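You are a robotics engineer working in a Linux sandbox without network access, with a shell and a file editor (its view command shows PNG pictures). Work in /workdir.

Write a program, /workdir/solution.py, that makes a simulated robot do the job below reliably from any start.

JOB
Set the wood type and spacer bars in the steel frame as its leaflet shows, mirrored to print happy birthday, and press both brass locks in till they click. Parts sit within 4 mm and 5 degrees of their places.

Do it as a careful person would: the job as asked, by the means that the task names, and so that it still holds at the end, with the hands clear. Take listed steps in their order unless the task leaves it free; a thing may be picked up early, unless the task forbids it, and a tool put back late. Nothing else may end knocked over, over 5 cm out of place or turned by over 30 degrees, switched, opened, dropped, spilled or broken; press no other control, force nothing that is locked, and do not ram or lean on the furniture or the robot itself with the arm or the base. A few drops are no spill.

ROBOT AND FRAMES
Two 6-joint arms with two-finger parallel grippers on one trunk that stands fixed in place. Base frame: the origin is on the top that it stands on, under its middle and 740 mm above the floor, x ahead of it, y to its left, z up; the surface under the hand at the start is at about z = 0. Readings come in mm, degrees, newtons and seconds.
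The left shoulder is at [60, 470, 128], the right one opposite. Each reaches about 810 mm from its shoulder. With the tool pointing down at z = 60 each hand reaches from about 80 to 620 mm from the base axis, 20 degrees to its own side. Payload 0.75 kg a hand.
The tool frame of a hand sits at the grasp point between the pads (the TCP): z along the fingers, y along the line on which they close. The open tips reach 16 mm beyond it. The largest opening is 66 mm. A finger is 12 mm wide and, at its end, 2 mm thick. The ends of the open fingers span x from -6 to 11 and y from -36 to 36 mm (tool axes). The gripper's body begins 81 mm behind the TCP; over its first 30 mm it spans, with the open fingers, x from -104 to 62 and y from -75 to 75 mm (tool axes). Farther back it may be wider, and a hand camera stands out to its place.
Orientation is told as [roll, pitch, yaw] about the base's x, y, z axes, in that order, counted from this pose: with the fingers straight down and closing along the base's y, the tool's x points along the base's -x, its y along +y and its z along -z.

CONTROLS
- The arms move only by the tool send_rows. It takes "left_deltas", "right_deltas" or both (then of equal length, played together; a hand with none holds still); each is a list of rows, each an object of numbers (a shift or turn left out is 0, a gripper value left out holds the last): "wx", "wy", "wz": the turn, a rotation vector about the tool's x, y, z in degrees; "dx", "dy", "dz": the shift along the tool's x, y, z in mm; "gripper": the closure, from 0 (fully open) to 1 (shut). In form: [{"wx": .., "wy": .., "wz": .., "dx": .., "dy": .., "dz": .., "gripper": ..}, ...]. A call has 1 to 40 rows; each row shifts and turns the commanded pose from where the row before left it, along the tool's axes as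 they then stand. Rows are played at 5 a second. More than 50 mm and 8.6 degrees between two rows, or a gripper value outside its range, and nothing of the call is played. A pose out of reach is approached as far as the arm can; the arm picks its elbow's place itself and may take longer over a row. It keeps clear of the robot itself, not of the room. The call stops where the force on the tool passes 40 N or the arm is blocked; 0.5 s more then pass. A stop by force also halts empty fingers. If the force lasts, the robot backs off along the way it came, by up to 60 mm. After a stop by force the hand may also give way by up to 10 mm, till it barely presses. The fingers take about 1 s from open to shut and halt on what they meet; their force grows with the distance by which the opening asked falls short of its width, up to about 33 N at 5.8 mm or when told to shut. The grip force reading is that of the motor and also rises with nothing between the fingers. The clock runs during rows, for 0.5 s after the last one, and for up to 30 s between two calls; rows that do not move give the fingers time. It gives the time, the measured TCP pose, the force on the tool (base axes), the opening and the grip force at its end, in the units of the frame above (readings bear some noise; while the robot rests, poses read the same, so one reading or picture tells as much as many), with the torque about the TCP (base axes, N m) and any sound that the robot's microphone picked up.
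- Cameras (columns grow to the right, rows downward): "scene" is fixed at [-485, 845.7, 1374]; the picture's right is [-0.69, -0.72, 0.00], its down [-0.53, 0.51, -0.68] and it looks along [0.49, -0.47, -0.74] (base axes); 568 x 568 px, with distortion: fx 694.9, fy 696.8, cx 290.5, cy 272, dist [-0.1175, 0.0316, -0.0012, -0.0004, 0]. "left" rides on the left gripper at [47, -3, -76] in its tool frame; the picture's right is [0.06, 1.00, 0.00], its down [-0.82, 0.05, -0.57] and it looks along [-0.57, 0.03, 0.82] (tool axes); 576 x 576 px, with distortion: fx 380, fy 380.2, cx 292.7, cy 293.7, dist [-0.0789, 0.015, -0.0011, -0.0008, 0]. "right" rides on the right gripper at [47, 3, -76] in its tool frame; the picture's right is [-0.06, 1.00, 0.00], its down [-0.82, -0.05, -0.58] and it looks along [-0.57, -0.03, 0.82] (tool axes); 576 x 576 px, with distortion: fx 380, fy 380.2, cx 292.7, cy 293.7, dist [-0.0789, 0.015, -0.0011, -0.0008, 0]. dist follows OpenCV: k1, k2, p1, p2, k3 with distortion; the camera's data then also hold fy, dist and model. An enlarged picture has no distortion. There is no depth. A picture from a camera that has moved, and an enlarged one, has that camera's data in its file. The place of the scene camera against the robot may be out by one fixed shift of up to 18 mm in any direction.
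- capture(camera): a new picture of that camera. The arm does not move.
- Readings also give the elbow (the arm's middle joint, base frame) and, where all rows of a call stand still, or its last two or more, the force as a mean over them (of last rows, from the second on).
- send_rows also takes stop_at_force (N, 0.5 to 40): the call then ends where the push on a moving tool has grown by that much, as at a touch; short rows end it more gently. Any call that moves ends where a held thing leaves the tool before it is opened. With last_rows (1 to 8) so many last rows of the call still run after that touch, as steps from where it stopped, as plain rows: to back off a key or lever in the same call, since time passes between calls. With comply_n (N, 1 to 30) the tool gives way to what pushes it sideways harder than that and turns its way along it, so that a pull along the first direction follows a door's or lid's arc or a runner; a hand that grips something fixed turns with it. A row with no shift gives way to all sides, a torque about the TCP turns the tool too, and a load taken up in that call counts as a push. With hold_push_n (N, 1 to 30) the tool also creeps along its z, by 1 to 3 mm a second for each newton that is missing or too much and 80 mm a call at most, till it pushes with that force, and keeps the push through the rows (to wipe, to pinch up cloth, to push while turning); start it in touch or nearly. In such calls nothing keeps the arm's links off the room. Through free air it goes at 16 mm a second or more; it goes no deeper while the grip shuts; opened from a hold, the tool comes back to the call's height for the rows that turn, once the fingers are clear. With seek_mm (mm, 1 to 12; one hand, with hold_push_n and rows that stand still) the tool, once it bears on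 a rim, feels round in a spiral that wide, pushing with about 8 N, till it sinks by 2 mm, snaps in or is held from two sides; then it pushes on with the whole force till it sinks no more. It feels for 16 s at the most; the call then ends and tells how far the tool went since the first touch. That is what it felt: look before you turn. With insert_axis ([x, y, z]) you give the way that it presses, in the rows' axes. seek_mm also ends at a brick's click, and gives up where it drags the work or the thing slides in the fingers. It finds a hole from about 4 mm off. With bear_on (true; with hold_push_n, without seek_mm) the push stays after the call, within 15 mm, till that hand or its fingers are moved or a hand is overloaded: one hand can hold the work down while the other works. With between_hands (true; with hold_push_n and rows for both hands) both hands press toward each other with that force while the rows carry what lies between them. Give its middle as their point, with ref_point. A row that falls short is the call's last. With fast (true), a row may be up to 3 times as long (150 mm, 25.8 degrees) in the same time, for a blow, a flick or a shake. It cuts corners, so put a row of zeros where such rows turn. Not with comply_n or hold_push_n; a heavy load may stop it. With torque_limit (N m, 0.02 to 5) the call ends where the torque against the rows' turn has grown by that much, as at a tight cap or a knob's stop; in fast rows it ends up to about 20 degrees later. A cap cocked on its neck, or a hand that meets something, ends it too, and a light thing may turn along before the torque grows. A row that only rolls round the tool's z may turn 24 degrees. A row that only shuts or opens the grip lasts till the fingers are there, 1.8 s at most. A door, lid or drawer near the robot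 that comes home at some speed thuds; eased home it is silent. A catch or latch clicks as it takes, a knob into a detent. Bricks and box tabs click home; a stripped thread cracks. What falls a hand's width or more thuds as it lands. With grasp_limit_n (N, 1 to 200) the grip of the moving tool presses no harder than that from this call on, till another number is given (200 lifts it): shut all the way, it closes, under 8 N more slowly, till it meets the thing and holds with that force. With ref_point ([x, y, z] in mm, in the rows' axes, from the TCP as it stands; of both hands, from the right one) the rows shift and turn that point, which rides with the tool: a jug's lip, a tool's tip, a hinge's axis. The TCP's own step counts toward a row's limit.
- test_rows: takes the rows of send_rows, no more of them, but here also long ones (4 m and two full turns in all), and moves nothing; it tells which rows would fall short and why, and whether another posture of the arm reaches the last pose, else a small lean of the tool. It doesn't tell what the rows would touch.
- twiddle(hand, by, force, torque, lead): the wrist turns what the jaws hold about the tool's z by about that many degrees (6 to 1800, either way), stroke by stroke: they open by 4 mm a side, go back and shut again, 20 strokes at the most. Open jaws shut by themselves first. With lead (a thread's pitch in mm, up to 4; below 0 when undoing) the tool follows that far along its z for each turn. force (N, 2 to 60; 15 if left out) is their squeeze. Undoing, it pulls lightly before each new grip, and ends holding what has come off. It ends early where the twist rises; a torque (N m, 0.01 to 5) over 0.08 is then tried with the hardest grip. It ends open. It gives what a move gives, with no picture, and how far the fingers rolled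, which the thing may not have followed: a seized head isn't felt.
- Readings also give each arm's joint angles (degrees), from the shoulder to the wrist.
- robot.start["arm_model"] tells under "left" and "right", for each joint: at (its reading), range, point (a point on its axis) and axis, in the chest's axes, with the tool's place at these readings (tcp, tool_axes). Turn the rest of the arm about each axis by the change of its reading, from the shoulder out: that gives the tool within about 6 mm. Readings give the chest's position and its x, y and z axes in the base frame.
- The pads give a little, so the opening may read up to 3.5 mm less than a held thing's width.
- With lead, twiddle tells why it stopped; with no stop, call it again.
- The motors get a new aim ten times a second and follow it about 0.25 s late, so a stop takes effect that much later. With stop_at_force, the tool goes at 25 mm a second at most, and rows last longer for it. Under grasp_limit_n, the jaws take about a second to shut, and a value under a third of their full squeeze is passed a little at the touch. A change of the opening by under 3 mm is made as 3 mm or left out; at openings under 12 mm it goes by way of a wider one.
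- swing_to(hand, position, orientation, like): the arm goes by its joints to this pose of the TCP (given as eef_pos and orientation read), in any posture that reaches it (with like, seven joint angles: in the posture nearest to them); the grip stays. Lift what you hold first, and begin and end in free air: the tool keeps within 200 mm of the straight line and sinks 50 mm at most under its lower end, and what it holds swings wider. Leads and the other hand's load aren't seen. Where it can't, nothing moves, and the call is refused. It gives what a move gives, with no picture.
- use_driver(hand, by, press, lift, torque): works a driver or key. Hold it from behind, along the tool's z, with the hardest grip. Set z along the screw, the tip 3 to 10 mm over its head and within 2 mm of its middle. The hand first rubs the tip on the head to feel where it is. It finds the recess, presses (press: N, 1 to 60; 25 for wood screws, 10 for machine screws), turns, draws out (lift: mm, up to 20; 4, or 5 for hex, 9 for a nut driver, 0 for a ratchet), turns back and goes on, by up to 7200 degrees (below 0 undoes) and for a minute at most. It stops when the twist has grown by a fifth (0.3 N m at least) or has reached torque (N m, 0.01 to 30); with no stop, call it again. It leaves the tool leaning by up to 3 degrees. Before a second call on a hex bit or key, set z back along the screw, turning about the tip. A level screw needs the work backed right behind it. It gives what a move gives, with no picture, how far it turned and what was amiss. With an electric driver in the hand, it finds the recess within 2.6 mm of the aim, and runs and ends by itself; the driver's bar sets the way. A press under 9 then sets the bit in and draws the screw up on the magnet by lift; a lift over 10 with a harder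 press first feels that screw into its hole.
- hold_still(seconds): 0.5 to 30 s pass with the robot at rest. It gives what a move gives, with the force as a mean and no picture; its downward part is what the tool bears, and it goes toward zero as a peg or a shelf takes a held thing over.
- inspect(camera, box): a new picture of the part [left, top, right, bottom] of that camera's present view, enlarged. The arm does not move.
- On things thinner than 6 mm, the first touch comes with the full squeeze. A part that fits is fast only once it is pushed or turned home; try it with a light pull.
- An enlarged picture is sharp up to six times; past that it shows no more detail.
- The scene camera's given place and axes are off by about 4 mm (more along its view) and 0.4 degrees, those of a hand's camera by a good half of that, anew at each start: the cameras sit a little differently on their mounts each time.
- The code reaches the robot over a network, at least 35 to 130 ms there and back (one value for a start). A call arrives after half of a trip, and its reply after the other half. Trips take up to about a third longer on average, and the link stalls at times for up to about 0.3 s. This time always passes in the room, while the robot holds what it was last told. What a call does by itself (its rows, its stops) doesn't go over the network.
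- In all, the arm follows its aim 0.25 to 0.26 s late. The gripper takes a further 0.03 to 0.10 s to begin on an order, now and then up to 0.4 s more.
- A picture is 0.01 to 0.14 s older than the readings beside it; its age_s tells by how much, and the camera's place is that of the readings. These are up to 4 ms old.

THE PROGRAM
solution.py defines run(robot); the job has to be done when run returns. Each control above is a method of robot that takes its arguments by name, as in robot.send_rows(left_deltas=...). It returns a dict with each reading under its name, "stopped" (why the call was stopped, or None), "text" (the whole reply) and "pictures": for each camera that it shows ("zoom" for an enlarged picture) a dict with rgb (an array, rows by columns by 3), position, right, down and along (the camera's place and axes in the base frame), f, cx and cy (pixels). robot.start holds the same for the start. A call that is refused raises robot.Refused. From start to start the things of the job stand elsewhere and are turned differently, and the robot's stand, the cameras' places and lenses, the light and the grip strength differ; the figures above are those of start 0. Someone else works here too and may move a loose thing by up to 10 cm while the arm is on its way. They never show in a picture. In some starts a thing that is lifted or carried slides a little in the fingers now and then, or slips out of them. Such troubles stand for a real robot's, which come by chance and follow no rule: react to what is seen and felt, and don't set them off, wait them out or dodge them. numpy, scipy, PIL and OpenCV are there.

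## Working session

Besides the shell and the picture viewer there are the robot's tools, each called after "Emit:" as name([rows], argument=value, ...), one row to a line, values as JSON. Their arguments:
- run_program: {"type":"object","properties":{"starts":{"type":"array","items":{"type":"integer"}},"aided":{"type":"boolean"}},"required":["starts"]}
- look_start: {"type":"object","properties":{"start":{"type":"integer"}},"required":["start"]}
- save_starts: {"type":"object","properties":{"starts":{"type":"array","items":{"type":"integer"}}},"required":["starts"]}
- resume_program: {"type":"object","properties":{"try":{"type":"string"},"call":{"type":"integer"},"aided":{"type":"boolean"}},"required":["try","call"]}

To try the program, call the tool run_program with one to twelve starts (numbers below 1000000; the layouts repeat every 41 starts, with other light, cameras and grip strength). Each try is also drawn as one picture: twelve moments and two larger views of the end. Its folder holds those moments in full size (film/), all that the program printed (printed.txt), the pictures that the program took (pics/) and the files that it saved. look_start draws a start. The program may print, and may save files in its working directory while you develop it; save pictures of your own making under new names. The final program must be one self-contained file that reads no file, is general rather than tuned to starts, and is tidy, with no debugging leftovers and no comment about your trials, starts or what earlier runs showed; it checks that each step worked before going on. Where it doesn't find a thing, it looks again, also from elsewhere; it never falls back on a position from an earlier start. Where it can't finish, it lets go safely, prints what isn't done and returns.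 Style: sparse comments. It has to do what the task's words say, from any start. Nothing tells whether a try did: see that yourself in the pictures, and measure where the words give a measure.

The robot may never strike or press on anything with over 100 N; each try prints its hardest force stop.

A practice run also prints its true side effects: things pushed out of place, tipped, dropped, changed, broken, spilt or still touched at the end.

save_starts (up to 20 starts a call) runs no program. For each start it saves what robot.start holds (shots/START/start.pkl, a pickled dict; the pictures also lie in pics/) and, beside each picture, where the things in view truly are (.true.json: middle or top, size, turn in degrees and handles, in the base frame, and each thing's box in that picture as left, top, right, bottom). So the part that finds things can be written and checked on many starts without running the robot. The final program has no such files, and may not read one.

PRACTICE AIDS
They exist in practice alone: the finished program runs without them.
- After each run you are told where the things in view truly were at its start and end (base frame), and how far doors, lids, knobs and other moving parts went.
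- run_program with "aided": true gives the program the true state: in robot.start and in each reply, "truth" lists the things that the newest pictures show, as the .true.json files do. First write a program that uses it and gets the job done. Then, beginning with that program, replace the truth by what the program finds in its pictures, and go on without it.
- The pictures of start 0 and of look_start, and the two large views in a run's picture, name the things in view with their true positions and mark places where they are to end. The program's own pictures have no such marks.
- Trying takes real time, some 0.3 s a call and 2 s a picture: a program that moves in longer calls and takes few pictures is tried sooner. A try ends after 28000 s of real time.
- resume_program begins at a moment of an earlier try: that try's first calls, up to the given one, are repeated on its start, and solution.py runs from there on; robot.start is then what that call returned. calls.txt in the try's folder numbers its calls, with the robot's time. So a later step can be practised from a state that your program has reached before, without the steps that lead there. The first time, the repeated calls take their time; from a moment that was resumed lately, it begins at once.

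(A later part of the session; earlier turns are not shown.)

```bash
cd /workdir; cat w/src/c_view.py w/src/c_wfind.py
```

```text
def finger_points(opening, grow=0.0):
    """The corners of the two fingers in the tool frame."""
    out = []
    for s in (-1, 1):
        out.append(np.array([(x, s * (opening / 2 + y), 16 - d)
                             for d in (-grow, 85) for x in (-1.5 - grow - 0.17 * d, 8.6 + grow + 0.24 * d)
                             for y in (0.04 * d - grow, 1.5 + grow + 0.32 * d)]))
    return out


def sample(im, uv, mode=cv2.INTER_LINEAR):
    flat = uv.reshape(-1, uv.shape[-2], 2).astype(np.float32)
    return cv2.remap(im, flat, None, mode).reshape(uv.shape[:-1] + im.shape[2:])


class View:
    """An undistorted picture and the pose T of its camera."""

    def __init__(self, pic, T):
        self.T, self.f, self.c = T, pic["f"], np.array([pic["cx"], pic["cy"]])
        self.K = np.array([[self.f, 0, self.c[0]], [0, self.f, self.c[1]], [0, 0, 1]])
        lens = self.K.copy()
        lens[1, 1] = pic.get("fy", self.f)
        self.rgb = cv2.undistort(np.ascontiguousarray(pic["rgb"]), lens, np.array(pic.get("dist", [0.0] * 5)), None, self.K)
        self.log = cv2.GaussianBlur(np.log(self.rgb.astype(np.float32) + 25), (0, 0), 0.7)
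        self.free = self.all()

    def all(self):
        return np.pad(np.ones(np.subtract(self.rgb.shape[:2], 6), np.uint8), 3)

    def unmasked(self):
        view = copy.copy(self)
        view.free = self.all()
        return view

    @property
    def eye(self):
        return self.T[:3, 3]

    def pixels(self, Pc):
        return Pc[..., :2] / np.maximum(Pc[..., 2:], 5) * self.f + self.c

    def project(self, P):
        return self.pixels(apply(inv(self.T), P))

    def cover(self, mask, P, value=0):
        """Paints over the hull of some points."""
        Pc = apply(inv(self.T), P)
        front, back = Pc[Pc[:, 2] >= 6], Pc[Pc[:, 2] < 6]
        cuts = [a + (b - a) * (a[2] - 6) / (a[2] - b[2]) for a in front for b in back]
        if len(front):
            cv2.fillConvexPoly(mask, cv2.convexHull(np.round(self.pixels(np.array([*front, *cuts]))).astype(np.int32)), value)

    def sees(self, P):
        return sample(self.free, self.project(P)[None], cv2.INTER_NEAREST)[0] > 0

    def edge_offsets(self, uv, t, sigma):
        """How far from each point, across its edge, the picture has an edge, and how clear that is."""
        n = t[:, ::-1] * (1, -1)
        s = np.arange(-int(2 * sigma) - 2, int(2 * sigma) + 2.1, 0.5)
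        Q = uv[:, None] + n[:, None] * s[:, None]
        line = sum(sample(self.log, Q + t[:, None] * k) for k in (-1.5, 0, 1.5)) / 3
        free = sample(self.free, Q, cv2.INTER_NEAREST)
        G = norm(line[:, 4:] - line[:, :-4], axis=2)
        a, b, c = G[:, :-2], G[:, 1:-1], G[:, 2:]
        peak = np.tanh(b / 0.25) * (b >= a) * (b > c) * free[:, 5:-1] * free[:, 1:-5]
        k = (peak * np.exp(-0.5 * (s[3:-3] / sigma) ** 2)).argmax(1)
        a, b, c, peak = (m[np.arange(len(k)), k] for m in (a, b, c, peak))
        return n, s[3:-3][k] + 0.25 * (a - c) / np.minimum(a - 2 * b + c, -1e-6) * (peak > 0), peak

    def fit(self, shape, T, cov, sigmas=(4, 2.5, 1.5, 1), others=(), mean=None):
        """Moves a shape from T onto the picture's edges; cov is the doubt of mean, in the shape's axes."""
        mean, prior = T if mean is None else mean, inv(cov)
        seen = ~hidden(shape.P, apply(inv(T), self.eye), shape.solids) & ~hidden(apply(T, shape.P), self.eye, others)
        seen &= self.sees(apply(T, shape.P))
        P, D = shape.P[seen], shape.D[seen]
        if len(P) < 8:
            return Fit(T, np.zeros((6, 6)), seen, np.zeros(len(P)))
        for sigma in sigmas:
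            M = inv(self.T) @ T
            Pc = apply(M, P)
            uv = self.pixels(Pc)
            n, r, clear = self.edge_offsets(uv, unit(self.pixels(Pc + 0.5 * D @ M[:3, :3].T) - uv), sigma)
            g = (np.column_stack([n, -(n * Pc[:, :2]).sum(1) / Pc[:, 2]]) * self.f / Pc[:, 2:]) @ M[:3, :3]
            J = np.hstack([g, np.radians(np.cross(P, g))])
            pull, x = prior @ untwist(inv(mean) @ T), np.zeros(6)
            for _ in range(4):
                w = clear * np.exp(-0.5 * (r / sigma) ** 2) / (1 + (2 * (r - J @ x) / sigma) ** 2) / sigma ** 2
                info = J.T @ (J * w[:, None])
                x = np.linalg.solve(info + prior, J.T @ (w * r) - pull)
            T = T @ twist(x)
        return Fit(T, info, seen, clear * np.exp(-0.5 * ((r - J @ x) / sigma) ** 2))


class Fit:
    def __init__(self, T, info, seen, match):
        self.T, self.info, self.seen, self.match = T, info, seen, match
        self.quality = match.sum() / (len(match) + 5)


def doubt(*sigmas):
    return np.diag(np.square(np.array(sigmas, float)))


class Plan:
    """A view laid out flat on the level z around a centre, with maps of its edges by direction."""

    def __init__(self, view, centre, z, reach, mm):
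        self.view, self.z, self.mm = view, z, mm
        self.size = 2 * int(reach / mm) + 1
        self.origin = np.asarray(centre[:2], float) - mm * (self.size // 2)
        W = inv(view.T)
        self.H = view.K @ np.column_stack([W[:3, 0] * mm, W[:3, 1] * mm, apply(W, (*self.origin, z))])
        blur = 0.4 * mm * view.f / norm(view.eye - (*centre[:2], z))
        self.free = self.warp(view.free, cv2.INTER_NEAREST)
        soft = cv2.GaussianBlur(self.warp(cv2.GaussianBlur(view.log, (0, 0), blur)), (0, 0), 0.7)
        gx, gy = cv2.Sobel(soft, -1, 1, 0) / 8, cv2.Sobel(soft, -1, 0, 1) / 8
        xx, xy, yy = ((a * b).sum(2) for a, b in ((gx, gx), (gx, gy), (gy, gy)))
        clear = np.tanh(np.sqrt(xx + yy) / 0.07) * cv2.erode(self.free, np.ones((3, 3))) / (xx + yy + 1e-9)
        self.maps = []
        for a in np.arange(8) * np.pi / 4:
            agree = np.maximum((xx - yy) * np.cos(a) + 2 * xy * np.sin(a), 0) * clear
            self.maps.append(agree.astype(np.float32))

    def warp(self, im, mode=cv2.INTER_LINEAR):
        return cv2.warpPerspective(im, self.H, (self.size,) * 2, flags=mode | cv2.WARP_INVERSE_MAP)

    def flat(self, P):
        eye = self.view.eye
        xy = eye[:2] + (P[..., :2] - eye[:2]) * (self.z - eye[2]) / (P[..., 2:] - eye[2])
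        return (xy - self.origin) / self.mm

    def edges(self, P, D):
        """Places and map numbers of edge points."""
        uv = self.flat(P)
        t = self.flat(P + D) - uv
        return uv, np.round(np.arctan2(t[..., 0], -t[..., 1]) / (np.pi / 8)).astype(int) % 8


def search_frame(view, guess, reach=130):
    """The frame's pose in a view whose camera pose is still rough."""
    plan = Plan(view, guess, SLAB + RIM, reach + 150, 2.0)
    maps = [cv2.GaussianBlur(m, (0, 0), 0.8) for m in plan.maps]
    n, found = int(reach / 2), []
    for yaw, z in itertools.product(range(-20, 21, 4), (-15, 0, 15)):
        T = pose(Rz(yaw), (*guess[:2], SLAB + z))
        keep = ~hidden(FRAME.P, apply(inv(T), view.eye), FRAME.solids)
        uv, k = plan.edges(apply(T, FRAME.P[keep][::2]), FRAME.D[keep][::2] @ T[:3, :3].T)
        uv = np.clip(np.round(uv).astype(int), n, plan.size - n - 1)
        score = sum(maps[c][v - n:v + n + 1, u - n:u + n + 1] for (u, v), c in zip(uv, k)) / len(k)
        i, j = np.unravel_index(score.argmax(), score.shape)
        found.append((score.max(), shift(2 * (j - n), 2 * (i - n)) @ T))
    fits = []
    for _, T in sorted(found, key=lambda f: -f[0])[:6]:
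        for sigmas in ((6, 5, 4, 3), (3, 2, 1.5, 1, 1)):
            fit = view.fit(FRAME, T, doubt(20, 20, 20, 5, 5, 5), sigmas)
            T = fit.T
        fits.append(fit)
    return max(fits, key=lambda f: f.match.sum())


def track(view, shape, T, cov, others=(), spread=2.0):
    """A shape's pose in a view, near T."""
    starts = spread * np.array([(0, 0, 0), (1, 1, 0), (1, -1, 0), (-1, 1, 0), (-1, -1, 0), (0, 0, 1), (0, 0, -1)])
    sigmas = max(3, spread * view.f / norm(view.eye - T[:3, 3])), 3, 2, 1.5, 1
    fits = [view.fit(shape, T @ shift(*d), cov, sigmas, others, T) for d in starts]
    return max(fits, key=lambda f: f.match.sum())


RESTS = dict(up=EYE, side=Rx(90), other_side=Rx(-90), end=Ry(90), other_end=Ry(-90), down=Rx(180))
YAWS = np.array([pose(Rz(a)) for a in range(0, 360, 12)])


class Thing:
    def __init__(self, part, T, score=0.0):
        self.part, self.T, self.score = part, T, score
        self.lead, self.quality, self.whole, self.close, self.tries = 0.0, 0.0, 1.0, False, 0

    @property
    def p(self):
        return self.T[:3, 3]

    @property
    def box(self):
        return self.T @ self.part.bulk[0], self.part.bulk[1]

    @property
    def upright(self):
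        return self.T[2, 2] > 0.75

    @property
    def sure(self):
        return self.score > dict(block=125, lock=170, bar=500)[self.part.kind] and self.lead > 20 and self.whole > 0.9

    def overlaps(self, other):
        mine, its = (apply(t.T, 0.5 * t.part.rim[0] * (1, 1.8 if t.part.kind == "bar" else 1, 1)) for t in (self, other))
        return min(distance(mine, other.box).min(), distance(its, self.box).min()) < 0

    def like(self, other):
        """Whether the two would be handled alike."""
        same_way = angle(self.T[:3, 2], other.T[:3, 2]) < 40 or self.part.kind == "bar"
        if not (self.upright or other.upright):
            return same_way and self.part.kind == other.part.kind
        turned = self.T[:3, 0] @ other.T[:3, 0]
        return same_way and self.part is other.part and (abs(turned) if self.part.twofold else turned) > 0.8


def step(x, low, high):
    return np.clip((x - low) / (high - low), 0, 1)


class Finder(Plan):
    """Finds parts in a view by trying their edges, ink and colours at all likely poses."""

    def __init__(self, view, centre, reach, rests_at):
        super().__init__(view, centre, SLAB + 14, reach, 1.0)
        self.rests_at = rests_at
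        L = cv2.GaussianBlur(np.log(self.warp(view.rgb).astype(np.float32) + 10), (0, 0), 0.8)
        red, yellow = L[..., 0] - L[..., 1], 2.2 * L[..., 1] - L[..., 2] - 1.2 * L[..., 0]
        usual = np.median(yellow[self.free > 0]) if self.free.any() else 0.0
        yellow = yellow - usual
        grey = L[..., :2].mean(2)
        dark = np.tanh(cv2.morphologyEx(grey, cv2.MORPH_BLACKHAT, np.ones((11, 11), np.uint8)) / 0.3)
        brass = step(yellow, 0.3, 0.55)
        glare = step(L[..., 1], 5.45, 5.53)
        ruddy = cv2.morphologyEx((red - 0.8 * yellow) * self.free, cv2.MORPH_TOPHAT, np.ones((35, 35), np.uint8))
        self.orange = step(ruddy, 0.1, 0.22) * step(L[..., 0], 4.2, 4.6) * step(-yellow, -0.06, 0) * self.free
        dull = 1 - step(L[..., 0], 3.6, 4.3)
        wood = 0.6 * step(yellow, 0, 0.12) - 0.2 - 0.8 * dark - brass - self.orange - dull
        colours = [wood, 2 * dark - 0.7, 1.2 * brass + 0.4 * glare * (1 - brass) - 0.4 - dull, 1.2 * self.orange - 0.6]
        busy = [cv2.blur(cv2.blur(np.maximum(m - 0.25, 0), (37, 37)), (21, 21)) for m in self.maps]
        self.busy = np.max([np.sqrt(np.abs(busy[k] * busy[k + 4])) for k in range(4)], 0) * self.free
        self.maps = (np.array([m - 0.3 for m in self.maps] + colours) * self.free).astype(np.float32)

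    def probes(self, part, T):
        """For poses T of a part: where to look in which map, and with what weight."""
        R, p = T[:, :3, :3].transpose(0, 2, 1), T[:, None, :3, 3]
        eye = (self.view.eye - p) @ T[:, :3, :3]
        P, D = part.rim
        seen = ((np.abs(P) > part.half - 0.01) & (np.sign(P) * eye > np.abs(P))).any(2)
        uv, k = self.edges(P @ R + p, D @ R)
        length = np.sqrt(1 - (unit(eye - P) * D).sum(2) ** 2) * 8 * part.half.sum() / len(P)
        S = part.spots
        area = np.maximum((unit(eye - S[:, :3]) * S[:, 3:6]).sum(2), 0) * S[:, 6] * 0.2
        kind = np.broadcast_to(S[:, 7].astype(int), area.shape)
        return np.hstack([uv, self.flat(S[:, :3] @ R + p)]), np.hstack([k, kind]), np.hstack([seen * length, area])

    def scan(self, part, T, reach, stride):
        """The best level shift of each pose, with its score."""
        uv, k, w = self.probes(part, T)
        order = np.argsort(w == 0, axis=1, kind="stable")[:, :(w > 0).sum(1).max()]
        pick = np.arange(len(T))[:, None], order
        uv, k, w = np.round(uv[pick]).astype(int) - reach, k[pick], w[pick].astype(np.float32)
        w *= ((uv >= 0) & (uv < self.size - 2 * reach)).all(2)
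        uv = np.clip(uv, 0, self.size - 2 * reach - 1)
        windows = sliding_window_view(self.maps, (2 * reach + 1,) * 2, (1, 2))[..., ::stride, ::stride]
        n = windows.shape[-1]
        score = (w[:, None] @ windows[k, uv[..., 1], uv[..., 0]].reshape(*k.shape, -1))[:, 0]
        best, T = score.argmax(1), T.copy()
        T[:, :2, 3] += np.column_stack([best % n, best // n]) * stride - reach
        return score.max(1), T

    def likeness(self, part, T):
        """How well a block's face shows its mark."""
        facing = unit(self.view.eye - T[:3, 3]) @ T[:3, 2]
        P = apply(T, part.face)
        seen = self.view.sees(P)
        if part.kind != "block" or facing < 0.25 or seen.mean() < 0.3:
            return 0
        ink = sample(self.view.log, self.view.project(P[seen])[None])[0] @ (-2, 0, 1)
        a, b = ink - ink.mean(), part.pattern[seen] - part.pattern[seen].mean()
        return 150 * facing * seen.mean() * (unit(a) @ unit(b) - 0.6)

    def settle(self, part, T, others, loose):
        """Fits a part to the edges and scores it."""
        A = np.kron(np.eye(2), T[:3, :3].T)
        cov = A @ doubt(3, 3, 1.5 + loose / 3, loose, loose, 5) @ A.T
        k = self.view.f / norm(self.view.eye - T[:3, 3])
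        fit = self.view.fit(part, T, cov, (1.5 * k, k, max(1, 0.6 * k), max(0.8, 0.4 * k)), others)
        uv, k, w = self.probes(part, fit.T[None])
        colour = [sample(self.maps[c], uv[:, k[0] == c])[0] @ w[0, k[0] == c] for c in set(k[0]) if c >= WOOD]
        body = fit.seen[:part.body].sum()
        edges = (fit.match[:body] - 0.35).sum() * 8 * part.half.sum() / part.body + (fit.match[body:] - 0.35).sum()
        off = untwist(inv(T) @ fit.T)
        thing = Thing(part, fit.T, edges + sum(colour) + self.likeness(part, fit.T) - off @ inv(cov) @ off)
        thing.quality = fit.quality
        thing.whole = self.view.sees(apply(fit.T, part.P[:part.body])).mean()
        return thing

    def identify(self, uv, any_rest=False, others=()):
        """The best explanation of what lies near a point of the plan."""
        xy = self.origin + uv
        tries = []
        for lean, ground, loose in self.rests_at(xy):
            for part in PARTS.values():
                if part.kind == "bar":
                    continue
                rests = ["up"]
                if part.kind == "lock":
                    rests += ["end", "side", "down"] if any_rest else ["end"]
                elif part.name in ("I", "H", "flower") and loose < 2:
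                    rests += ["side", "end", "down"] if any_rest else ["side"]
                elif any_rest and loose < 2:
                    rests += ["side", "other_side"]
                T = np.vstack([shift(*xy, ground + part.drop(RESTS[rest])) @ pose(lean)
                               @ YAWS[:15 if part.twofold and rest in ("up", "down") else 30] @ pose(RESTS[rest])
                               for rest in rests])
                score, T = self.scan(part, T, 14, 2)
                tries += [(score[i], part, T[i], loose) for i in np.argsort(-score)[:4]]
        tries.sort(key=lambda t: -t[0])
        if tries[0][0] < 25:
            return None
        closer = []
        for _, part, T, loose in tries[:24]:
            turns = np.array([pose(Rz(a) @ T[:3, :3], T[:3, 3]) for a in (-6, -3, 0, 3, 6)])
            score, turns = self.scan(part, turns, 3, 1)
            closer.append((score.max(), part, turns[score.argmax()], loose))
        closer.sort(key=lambda t: -t[0])
        return self.best([self.settle(part, T, others, loose) for _, part, T, loose in closer[:7]])

    @staticmethod
    def best(things):
        best = max(things, key=lambda t: t.score)
        best.lead = best.score - max([t.score for t in things if not best.like(t)] + [0.6 * best.score])
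        return best

    def bars(self, others=()):
        bar, out = PARTS["bar"], []
        n, labels = cv2.connectedComponents(cv2.morphologyEx((self.orange > 0.5).astype(np.uint8), cv2.MORPH_OPEN, np.ones((5, 5))))
        for label in range(1, n):
            uv = np.argwhere(labels == label)[:, ::-1]
            if len(uv) < 700:
                continue
            axis = np.linalg.eigh(np.cov(uv.T))[1][:, 1]
            mid = self.origin + uv.mean(0)
            if any(distance(np.r_[mid, t.p[2]], t.box) < 5 for t in out):
                continue
            tries = []
            for ground in {g for _, g, loose in self.rests_at(mid) if loose < 2}:
                yaw = np.degrees(np.arctan2(-axis[0], axis[1]))
                T = [pose(Rz(yaw + a), (*mid, ground + bar.half[2])) @ shift(y=s)
                     for a in (-6, -3, 0, 3, 6) for s in range(-66, 67, 12)]
                score, T = self.scan(bar, np.array(T), 6, 2)
                thing = self.settle(bar, T[score.argmax()], others, 3.0)
                tries.append(thing)
            out.append(self.best(tries))
        return [t for t in out if t.score > 200 and t.quality > 0.5]

    def confirm(self, thing, others=()):
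        """A known thing, fitted anew."""
        T = np.array([pose(Rz(a) @ thing.T[:3, :3], thing.p) for a in (-3, 0, 3)])
        score, T = self.scan(thing.part, T, 6, 1)
        return self.settle(thing.part, T[score.argmax()], others, 1.5)

    def erase(self, thing):
        hull = cv2.convexHull(np.round(self.flat(corners(thing.box))).astype(np.int32))
        mask = cv2.fillConvexPoly(np.zeros((self.size,) * 2, np.uint8), hull, 1)
        self.maps[:, cv2.erode(mask, np.ones((5, 5))) > 0] = -0.1
        self.busy[cv2.dilate(mask, np.ones((17, 17))) > 0] = 0

    def everything(self, any_rest=False, seeds=()):
        found = self.bars()
        for thing in found:
            self.erase(thing)
        seeds = [np.round(p[:2] - self.origin).astype(int) for p in seeds]
        while seeds or self.busy.max() > 0.022:
            uv = seeds.pop() if seeds else np.array(np.unravel_index(self.busy.argmax(), self.busy.shape)[::-1])
            thing = self.identify(uv, any_rest)
            cv2.circle(self.busy, uv.tolist(), 18, 0, -1)
            if thing and thing.score > 25 and not thing.sure and np.abs(thing.p[:2] - self.origin - uv).max() > 10:
                again = self.identify(np.round(thing.p[:2] - self.origin), any_rest)
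                thing = again if again and again.score > thing.score else thing
            if thing and thing.score > 40:
                found.append(thing)
                self.erase(thing)
        return found
```

```bash
cd /workdir; cat w/src/d_arm.py w/src/e_bench.py
```

```text
UPPER, FORE, HAND, BEND = 305.85, 300.0, 199.75, 11.23
LIMITS = np.array([[-175, 175], [-104, 70], [2, 178], [-175, 175], [-105, 126], [-175, 175.0]])


def adjoint(T):
    """Carries a small shift and turn (mm, degrees) out of T's axes."""
    R, p = T[:3, :3], T[:3, 3]
    A = np.zeros((6, 6))
    A[:3, :3] = A[3:, 3:] = R
    A[:3, 3:] = np.radians(np.cross(p, R.T).T)
    return A


class Model:
    """An arm's kinematics, and how its true place differs from its readings, learnt from pictures of the frame."""

    SPREAD = np.array([15, 2, 2, 4, 3, 4] + [100, 100, 3] + [0.3, 0.3, 0.3] + [0.4, 0.4, 0.4])
    NOISE = doubt(0.6, 0.6, 0.6, 0.15, 0.15, 0.15)

    def __init__(self, side):
        self.side = s = side
        self.shoulder = np.array([60, 470 * s, 128.0])
        axes = [[0.0598 * s, -0.8166, -0.5742], [0.9982, 0.0489 * s, 0.0344 * s], [0, -0.5752, 0.818]]
        self.mount = pose(Rotation.from_matrix(axes).as_matrix(), (47, -3 * s, -76))
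        self.x, self.cov = np.zeros(len(self.SPREAD)), np.diag(self.SPREAD ** 2)
        self.sightings = []

    def chain(self, q):
        A = Rz(-self.side * q[0])
        B = A @ Ry(q[1] + q[2])
        C = B @ Rz(-self.side * q[3])
        R = C @ Ry(q[4]) @ Rz(-self.side * q[5])
        elbow = self.shoulder + UPPER * (A @ Ry(q[1] + BEND))[:, 2]
        wrist = elbow + FORE * B[:, 2]
        axes = np.array([-self.side * A[:, 2], A[:, 1], A[:, 1], -self.side * B[:, 2], C[:, 1], -self.side * R[:, 2]])
        return pose(R, wrist + HAND * R[:, 2]), axes, np.array([self.shoulder] * 2 + [elbow] + [wrist] * 3)

    def forward(self, q):
        return self.chain(q)[0]

    def inverse(self, T):
        R, s = T[:3, :3], self.side
        w = T[:3, 3] - HAND * R[:, 2] - self.shoulder
        c = (w @ w - UPPER ** 2 - FORE ** 2) / (2 * UPPER * FORE)
        if abs(c) > 1:
            return None
        e = np.arccos(c)
        q0 = -s * np.degrees(np.arctan2(w[1], w[0]))
        q1 = np.degrees(np.arctan2(np.hypot(w[0], w[1]), w[2]) - np.arctan2(FORE * np.sin(e), UPPER + FORE * c)) - BEND
        q2 = np.degrees(e) + BEND
        M = (Rz(-s * q0) @ Ry(q1 + q2)).T @ R
        wrist = -s * np.arctan2(M[1, 2], M[0, 2]), np.arccos(np.clip(M[2, 2], -1, 1)), -s * np.arctan2(M[2, 1], -M[2, 0])
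        return np.r_[q0, q1, q2, np.degrees(wrist)]

    def loads(self, q):
        """How far each joint's outer mass hangs off its axis."""
        T, axes, points = self.chain(q)
        lever = np.cross(T[:3, 3] - 100 * T[:3, 2] - points, (0, 0, -1))
        out = np.zeros((6, 3))
        out[[1, 2, 3, 4], [0, 1, 2, 2]] = ((lever * axes).sum(1) / (0.1, 400, 300, 100, 100, 100))[1:5]
        return out

    def tool(self, q):
        return shift(*self.x[6:9]) @ self.forward(q + self.x[:6] + self.loads(q) @ self.x[12:])

    def joints(self, T):
        """The joint readings at which the tool truly stands at T."""
        q = self.inverse(shift(*-self.x[6:9]) @ T)
        return None if q is None else q - self.x[:6] - self.loads(q - self.x[:6]) @ self.x[12:]

    def camera(self, q):
        """The camera's pose, and how it moves (in its own axes) with each learnt value."""
        load = self.loads(q)
        T, axes, points = self.chain(q + self.x[:6] + load @ self.x[12:])
        C = T @ self.mount @ pose(turn(self.x[9:12]))
        R, J = C[:3, :3], np.zeros((6, len(self.x)))
        J[:3, :6], J[3:, :6] = np.radians(np.cross(axes, C[:3, 3] - points) @ R).T, (axes @ R).T
        J[:3, 6:9], J[3:, 9:12], J[:, 12:] = R.T, EYE, J[:, :6] @ load
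        return shift(*self.x[6:9]) @ C, J

    def camera_doubt(self, q):
        J = self.camera(q)[1]
        return J @ self.cov @ J.T + self.NOISE

    def learn(self, q, C, info):
        """Takes in that the camera stood at C, as sure as info says."""
        self.sightings.append((q, C, inv(inv(info + 1e-6 * np.eye(6)) + self.NOISE)))
        self.solve(3)

    def solve(self, rounds):
        for _ in range(rounds):
            A, b = np.diag(self.SPREAD ** -2.0), -self.x / self.SPREAD ** 2
            for i, (q, C, weight) in enumerate(self.sightings):
                model, J = self.camera(q)
                r = untwist(inv(model) @ C)
                if len(self.sightings) > 4:
                    weight = weight / (1 + r @ weight @ r / 30)
                A, b = A + J.T @ weight @ J, b + J.T @ weight @ r
            self.cov = inv(A)
            self.x = self.x + self.cov @ b


BODY = np.vstack([
    grid(np.linspace(-40, 62, 7), np.linspace(-75, 75, 9), (-81,)), grid((-40, 10, 62), (-75, 0, 75), (-115,)),
    grid((-60, -80, -104), np.linspace(-45, 45, 5), (-88,)), grid((-104,), (-45, 0, 45), (-135,)),
    grid((40, 55), (-20, 0, 20), (-74,)), grid((-45, 45), (-45, 45), (-160, -200, -235))])
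FINGER = np.array([(x, y, 16 - d) for d in (0, 4, 9, 15, 22, 30, 40, 52, 66, 82) for y in (0.04 * d, 1.5 + 0.32 * d)
                   for x in np.linspace(-1.5 - 0.17 * d, 8.6 + 0.24 * d, 3)])


def fingers(opening):
    one = FINGER + (0, opening / 2, 0)
    return np.vstack([one, one * (1, -1, 1)])


class Arm(Model):
    """Moves an arm. Weight and friction leave each joint short of its aim, so aims lead by that much."""

    PLAY = np.array([0.32, 0.7, 0.42, 0.13, 0.08, 0.28])
    SAG = np.array([0.97, 0.6, 0.48])

    def __init__(self, robot, name):
        super().__init__(1 if name == "left" else -1)
        self.robot, self.name = robot, name
        self.read(robot.start)
        self.goal, self.aim, self.adrift = self.q, self.aim_for(self.q), False
        self.held, self.lost = None, None

    @property
    def T(self):
        return self.tool(self.q)

    def read(self, reply):
        R = Rotation.from_euler("xyz", reply[self.name + "_orientation"], degrees=True).as_matrix()
        self.q = self.inverse(pose(R @ DOWN, reply[self.name + "_eef_pos"]))
        if self.q is None:
            self.q = np.delete(np.array(reply[self.name + "_joint angles"], float), 2)
        self.opening = reply[self.name + "_opening"]
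        self.reply = reply

    def reaches(self, T, ease=0):
        """The joints for a pose if it lies well within the arm's range."""
        q = self.joints(T)
        if q is None or (q < LIMITS[:, 0] + 7).any() or (q > LIMITS[:, 1] - 5).any():
            return None
        return q if q[2] > 28 + ease and q[4] > 12 + ease and abs(q[3]) < 110 else None

    def aim_for(self, q):
        return self.forward(q - self.loads(q) @ self.SAG)

    def rows(self, qs):
        aim, rows = self.aim, []
        for q in qs:
            T = self.aim_for(q)
            rows.append(dict(zip(("dx", "dy", "dz", "wx", "wy", "wz"), untwist(inv(aim) @ T).round(5).tolist())))
            aim = T
        return rows

    def send(self, rows, **options):
        self.read(self.robot.send_rows(**{self.name + "_deltas": rows}, **options))
        if self.reply["stopped"]:
            self.goal, self.aim, self.adrift = self.q, self.aim_for(self.q), True
        if self.held and self.opening < self.held.width - 6:
            self.lost, self.held = Thing(self.held.part, self.T @ inv(self.held.G)), None
            raise Mishap(f"the {self.lost.part.name} slipped out of the hand")
        if self.reply["stopped"]:
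            raise Mishap("the arm was stopped")

    def follow(self, qs, openings=(), touching=False, **options):
        """Plays joint waypoints, and openings given with the numbers of their rows."""
        aims, lead, last = [], np.zeros(6), self.goal
        for q in qs:
            lead = np.clip(lead + (q - last) / 0.03, -1, 1)
            aims.append(q + self.PLAY * lead)
            last = q
        rows = self.rows(aims + [aims[-1], aims[-1], last])
        for i, opening in openings:
            rows[i]["gripper"] = float(np.clip(1 - opening / 66, 0, 1))
        for i in range(0, len(rows), 40):
            self.send(rows[i:i + 40], **options)
        self.goal, self.aim = last, self.aim_for(last)
        off = norm(self.T[:3, 3] - self.tool(last)[:3, 3])
        if off > 25 or not touching and (off < 5 or options.get("fast")):
            trust = 1.0 if self.adrift or np.abs(last - self.q).max() > 0.9 else 0.3
            self.goal, self.aim, self.adrift = self.q, self.aim_for(last + trust * (self.q - last)), False

    def swings(self, qs):
        """Waypoints along a path that is straight in the joints, eased at both ends."""
        qs = np.array([self.goal, *qs])
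        fine = np.vstack([qs[:1]] + [np.linspace(a, b, 9)[1:] for a, b in zip(qs, qs[1:])])
        poses = [self.forward(q) for q in fine]
        steps = np.array([untwist(inv(a) @ b) for a, b in zip(poses, poses[1:])])
        time = np.r_[0, np.cumsum(np.abs(np.column_stack([norm(steps[:, :3], axis=1), steps[:, 3:]]) / (38, 7, 7, 14)).max(1) + 1e-6)]
        n = int(time[-1]) + 4
        speed = np.minimum(np.minimum(np.arange(n) + 0.7, n - np.arange(n) - 0.6) / 2.2, 1)
        ticks = np.cumsum(speed) / speed.sum() * time[-1]
        return list(np.column_stack([np.interp(ticks, time, joint) for joint in fine.T]))

    def glide(self, path, pace=8, **options):
        """Goes along straight lines through true poses, pace mm a row. A number in the path is an opening to take there."""
        qs, openings, last = [], [], self.tool(self.goal)
        for T in path:
            if np.isscalar(T):
                qs += [qs[-1]] * 3 if qs else [self.goal]
                openings.append((len(qs) - 1, T))
                qs.append(qs[-1])
                continue
            d = untwist(inv(last) @ T)
            n = int(max(norm(d[:3]), 3 * norm(d[3:])) / pace) + 1
            qs += [self.joints(last @ twist(d * (i + 1) / n)) for i in range(n)]
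            last = T
        if any(q is None or (q < LIMITS[:, 0]).any() or (q > LIMITS[:, 1]).any() for q in qs):
            raise Mishap("a straight move is out of reach")
        self.follow(qs, openings, **options)

    def settle(self, path, within=2.0):
        """Goes along a path in free air, and corrects what friction has left."""
        for _ in range(3):
            self.glide(path, 10)
            path = path[-1:]
            off = untwist(inv(path[0]) @ self.T)
            if norm(off[:3]) < within and norm(off[3:]) < 0.6 * within:
                break
        if norm(off[:3]) > 5:
            raise Mishap("something is in the hand's way")

    def view(self):
        view = View(self.robot.capture(camera=self.name)["pictures"][self.name], self.camera(self.q)[0])
        view.tool = view.T @ inv(self.mount)
        for P in finger_points(self.opening, 1.0):
            view.cover(view.free, apply(view.tool, P))
        return view


def find_fingers(view, arm):
    """How far the fingers appear from where the camera's mount puts them."""
    view, shape, cov = view.unmasked(), finger_shape(arm.opening), doubt(3, 3, 3, 0.02, 0.02, 0.02)
    fits = [view.fit(shape, view.tool @ shift(x, y), cov, (6, 4, 2.5, 1.5, 1), mean=view.tool) for x, y in grid((-2, 0, 2), (-2, 0, 2))]
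    return (inv(view.tool) @ max(fits, key=lambda f: f.quality).T)[:3, 3]


def octagon(x, y, apothem, top):
    return [(pose(Rz(a), (x, y, top / 2)), np.array([apothem, 0.415 * apothem, top / 2])) for a in (0, 45, 90, 135)]


ROBOT = octagon(0, 0, 55, 25) + octagon(0, 0, 30, 600)
for y in (-470, 470):
    ROBOT += octagon(60, y, 98, 14) + octagon(60, y, 68, 190)
TABLE = span(-400, 1200, -900, 900, -100, 0)


class Obstacles:
    def __init__(self, boxes):
        T = np.array([b[0] for b in boxes])
        self.R, self.p, self.half = T[:, :3, :3], T[:, :3, 3], np.array([b[1] for b in boxes])

    def gaps(self, P, among=slice(None)):
        d = np.abs((P - self.p[among, None]) @ self.R[among]) - self.half[among, None]
        return norm(np.maximum(d, 0), axis=2) + np.minimum(d.max(2), 0)

    def clearance(self, P):
        mid = P.mean(0)
        near = self.gaps(mid[None])[:, 0] < norm(P - mid, axis=1).max() + 30
        return self.gaps(P, near).min() if near.any() else 30.0

    def room(self, T, opening, spare=5):
        """How clear a hand is of everything; its body keeps some more distance than its fingers."""
        return min(self.clearance(apply(T, fingers(opening))), self.clearance(apply(T, BODY)) - spare)


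class Bench:
    """What is known of the work place, and the ways to look at it and to move about in it."""

    def __init__(self, robot):
        self.robot = robot
        self.arms = [Arm(robot, "left"), Arm(robot, "right")]
        self.frame, self.slab = None, None
        self.things, self.placed = [], []
        self.active = None

    def leaflet(self):
        x0, x1, y0, y1 = self.slab if self.slab else (0, 480, -50, 50)
        return moved(pose(Ry(15), (x1 - 2, (y0 + y1) / 2, 0)), [span(0, 120, -217, 217, 0, 340)])

    def set_parts(self):
        return [Thing(t.part, self.frame @ t.T).box for t in self.placed]

    def obstacles(self, without=None):
        boxes = [TABLE, *ROBOT, *self.leaflet(), *[t.box for t in self.things if t is not without]]
        if self.slab:
            boxes += [span(*self.slab, 0, SLAB), *moved(self.frame, FRAME.solids), *self.set_parts()]
        else:
            boxes += [span(0, 700, -600, 600, 0, 35)]
        return Obstacles(boxes)

    def rests_at(self, xy):
        """How a part may rest at a place: its lean, the ground's height, and how unsure that lean is."""
        x0, x1, y0, y1 = self.slab
        out = np.array([x0 - xy[0], xy[0] - x1, y0 - xy[1], xy[1] - y1])
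        rests = [(EYE, SLAB, 1.0)] * int(out.max() < 14) + [(EYE, 0.0, 1.0)] * int(out.max() > 0)
        if out.max() < 28:
            rests += [((Ry(-22), Ry(22), Rx(22), Rx(-22))[k], 5.5, 5.0) for k in np.flatnonzero(out > -12)]
        return rests

    def use(self, arm):
        """Clears the middle of the other arm."""
        if self.active is not arm:
            self.active = other = self.arms[arm.side > 0]
            self.travel(other, pose(DOWN, (250, other.side * 340, 230)))
            self.active = arm

    def routes(self, arm, T, opening):
        """Lists of joint waypoints from here to T that keep the hand and its load clear."""
        goal = arm.reaches(T)
        if goal is None:
            return
        obstacles, here = self.obstacles(), arm.tool(arm.goal)
        load = apply(inv(arm.held.G), arm.held.part.rim[0]) if arm.held else np.zeros((1, 3))

        def room(q):
            T = arm.tool(q)
            return min(obstacles.room(T, max(opening, arm.opening)), obstacles.clearance(apply(T, load)))

        def lifted(T, z):
            return arm.reaches(pose(T[:3, :3], (*T[:2, 3], max(z, T[2, 3]))))

        hubs = [arm.reaches(pose(Rz(arm.side * a) @ DOWN, (300, arm.side * 230, z))) for z in (120, 190) for a in (0, -90, 90)]
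        ways = [[]] + [[lifted(here, z), lifted(T, z)] for z in (100, 140, 200)]
        ways += [[lifted(here, z), hub, lifted(T, z)] for z in (110, 190) for hub in hubs]
        first, last, tight = room(arm.goal), room(goal), []
        for way in ways:
            qs = [arm.goal] + [q for q in way if q is not None] + [goal]
            path = np.vstack([np.linspace(a, b, int(np.abs(b - a) @ (0.5, 0.5, 0.4, 0.2, 0.2, 0.1)) + 2) for a, b in zip(qs, qs[1:])])
            gone = np.minimum(first - 1 + 0.8 * np.abs(path - path[0]).sum(1), last - 1 + 0.8 * np.abs(path - goal).sum(1))
            worst = min(room(q) - min(18, need) for q, need in zip(path, gone))
            if worst >= 0:
                yield arm.swings(qs[1:])
            elif worst > -10:
                tight.append((-worst, qs[1:]))
        for _, qs in sorted(tight, key=lambda t: t[0]):
            yield arm.swings(qs)

    def route(self, arm, T, opening, onward=()):
        """The first route that the robot, which keeps clear of itself, would not cut short."""
        for qs in itertools.islice(self.routes(arm, T, opening), 8):
            whole = qs[::len(qs) // 30 + 1] + qs[-1:] + [arm.joints(T) for T in onward]
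            P = np.array([arm.forward(q)[:3, 3] for q in whole])
            if P[:, 0].min() > 190 and norm(P[:, :2] - arm.shoulder[:2], axis=1).min() > 215:
                return qs
            text = self.robot.test_rows(**{arm.name + "_deltas": arm.rows(whole)})["text"]
            if "fall short" not in text:
                return qs
            if "no clear posture" in text:
                break
        return None

    def travel(self, arm, T, opening=None):
        self.use(arm)
        qs = self.route(arm, T, opening or 0)
        if qs is None:
            raise Mishap("no clear way for the arm")
        arm.follow(qs, [] if opening is None else [(0, opening)], fast=True)
        if norm(arm.T[:3, 3] - T[:3, 3]) > 20:
            raise Mishap("the arm did not get through")

    def outlooks(self, arm, point, far, toward=EYE[2]):
        """Hand poses from which the camera sees a point from about the given side, best first."""
        ray = arm.mount[:3, :3] @ unit(np.array([0, -0.28, 1]))
        found = []
        for yaw, tilt in itertools.product(range(0, 360, 15), range(-30, 31, 10)):
            R = Rz(yaw) @ Ry(tilt) @ DOWN
            T = pose(R, point - R @ (far * ray + arm.mount[:3, 3]))
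            q = arm.reaches(T, 4)
            if q is not None and abs(q[3]) < 80:
                found.append((angle(-R @ ray, toward) + 0.03 * np.abs(q - arm.q).sum(), T))
        obstacles = self.obstacles()
        return ((cost, T) for cost, T in sorted(found, key=lambda f: f[0]) if obstacles.room(T, 66) > 15)

    def look(self, arm, point, far, toward=EYE[2]):
        for _, T in itertools.islice(self.outlooks(arm, point, far, toward), 0, 60, 3):
            try:
                self.travel(arm, T, 66)
                return arm.view()
            except Mishap:
                continue
        return None

    def nearest_arm(self, p):
        return self.arms[int(p[1] < 0)]

    def calibrate(self, arm):
        """Learns from several pictures of the frame where the hand and its camera truly are."""
        s = arm.side
        guesses = [(300, 0), (320, 110 * s), (320, -90 * s), (220, 0), (400, 0)]
        for guess in ([] if self.frame is None else [self.frame[:2, 3]]) + guesses:
            view = self.look(arm, np.array([guess[0], guess[1] + 30 * s, 20]), 310)
            fit = view and search_frame(view, guess)
            if fit and fit.quality > 0.5 and len(fit.match) > 130:
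                break
        else:
            raise Failure("the steel frame is not to be seen")
        if self.frame is None:
            self.frame = level(fit.T, SLAB)
        tips = []
        for step in ((0, 60, 130, -90, 0), (0, 40, 120, 0, 0), (0, 30, 120, 90, 25), (0, -20, 95, 90, 25), None):
            if fit.quality > 0.5:
                A = adjoint(inv(fit.T) @ view.T)
                tips.append(find_fingers(view, arm))
                arm.learn(arm.q, self.frame @ inv(fit.T) @ view.T, A.T @ fit.info @ A / 10)
            if step is None:
                break
            x, y, z, yaw, tilt = step
            T = self.frame @ pose(Rz(s * yaw) @ Ry(tilt) @ DOWN, (x, s * y, z))
            self.travel(arm, next(M @ T for M in (shift(y=s * d) for d in range(0, 200, 20)) if arm.reaches(M @ T, 5) is not None))
            view = arm.view()
            fit = max(search_frame(view, self.frame[:2, 3], 40), track(view, FRAME, self.frame, doubt(9, 9, 9, 3, 3, 3), spread=3.0),
                      key=lambda f: f.match.sum())
        if len(tips) < 4:
            raise Failure("the frame's pictures disagree")
        arm.mount = shift(*-np.median(tips, 0)) @ arm.mount
        arm.solve(3)

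    def align(self):
        """Turns and shifts all that was learnt so that the two shoulders stand where they truly do."""
        left, right = feet = [arm.shoulder + arm.x[6:9] * (1, 1, 0) for arm in self.arms]
        yaw = np.degrees(np.arctan2(*(left - right)[:2]))
        M = shift(*(self.arms[0].shoulder + self.arms[1].shoulder) / 2) @ pose(Rz(yaw)) @ shift(*-(left + right) / 2)
        self.frame = M @ self.frame
        for arm, foot in zip(self.arms, feet):
            arm.x[0] -= arm.side * yaw
            arm.x[6:8] = (apply(M, foot) - arm.shoulder)[:2]

    def measure_slab(self, views):
        """The slab's sides are where grey turns to the table's colour."""
        centre, reach, mm = self.frame[:2, 3], 560, 2.0
        sums, counts = 0, 0
        for view in views:
            plan = Plan(view, centre, SLAB, reach, mm)
            red = plan.warp(view.log[..., 0] - view.log[..., 1])
            xy = np.dstack(np.meshgrid(*[np.arange(plan.size) * mm] * 2)) + plan.origin
            good = cv2.erode(plan.free, np.ones((7, 7))) * (norm(xy - view.eye[:2], axis=2) < 260)
            slopes = np.array([cv2.Sobel(red, -1, 1, 0, ksize=5), cv2.Sobel(red, -1, 0, 1, ksize=5)])
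            sums, counts = sums + np.tanh(slopes / 4) * good, counts + good
        slopes, offsets = sums / np.maximum(counts, 1), np.arange(plan.size) * mm - reach
        sides = []
        for axis, (least, across) in enumerate(((95, 380), (200, 120))):
            band = np.abs(offsets) < across
            profile = slopes[0][band].sum(0) if axis == 0 else slopes[1][:, band].sum(1)
            sides += [centre[axis] + offsets[(s * profile * (s * offsets > least) * (s * offsets < 2.6 * least)).argmax()] for s in (-1, 1)]
        self.slab = tuple(sides)

    def notice(self, view, centre, reach, target=None):
        """Brings the list of loose things up to date from a picture."""
        for box in [*ROBOT, *self.leaflet(), *moved(self.frame, [span(-82, 82, -98, 98, 0, RIM)]), *self.set_parts()]:
            view.cover(view.free, corners(box))
        finder = Finder(view, centre, reach, self.rests_at)
        kept = []
        for thing in self.things:
            P = apply(thing.T, thing.part.rim[0])
            others = [t.box for t in self.things if t is not thing]
            inside = (np.abs(finder.flat(P) - finder.size / 2) < finder.size / 2 - 8).all(1)
            shown = (view.sees(P) & inside & ~hidden(P, view.eye, others)).mean()
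            if thing is target or shown > 0.6 and not thing.sure:
                if shown < 0.8:
                    kept.append(thing)
                continue
            if shown > 0.8 and finder.confirm(thing, others).score < 0.4 * min(thing.score, 150):
                continue
            kept.append(thing)
            if thing.sure:
                finder.erase(thing)
        weak = [t for t in self.things if t not in kept and not t.sure and t is not target]
        seeds = [target.p] if target and target.part.kind != "bar" else []
        found = [t for t in finder.everything(target is not None, seeds) if -30 < t.p[0] < 640 and abs(t.p[1]) < 580]
        for thing in found:
            thing.close = norm(view.eye - thing.p) < 210 and thing.whole > 0.9
        if target in kept and any(t.overlaps(target) and t.whole > 0.6 and t.score > 0.5 * target.score for t in found):
            kept.remove(target)
        self.things = []
        rivals = kept + found + [t for t in weak if t.score > 80 and any(t.overlaps(f) for f in found)]
        for thing in sorted(rivals, key=lambda t: -t.score * (2 if t.close and t in found else 1)):
            if not any(thing.overlaps(t) for t in self.things):
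                self.things.append(thing)
        return [t for t in found if t in self.things]

    def survey_views(self, arm, turn=0):
        spots = ((470, 90), (470, 310), (310, 390), (140, 320), (100, 150), (290, 200))
        toward = unit(np.array([np.cos(2.1 * turn), np.sin(2.1 * turn), 3])) if turn else EYE[2]
        for x, y in spots:
            view = self.look(arm, np.array([x, arm.side * y, 20.0]), 300, toward)
            if view:
                yield view

    def explore(self):
        for arm in self.arms:
            self.calibrate(arm)
        self.align()
        views = [view for arm in self.arms[::-1] for view in self.survey_views(arm)]
        self.measure_slab(views)
        for view in views:
            self.notice(view, view.eye, 250)
```

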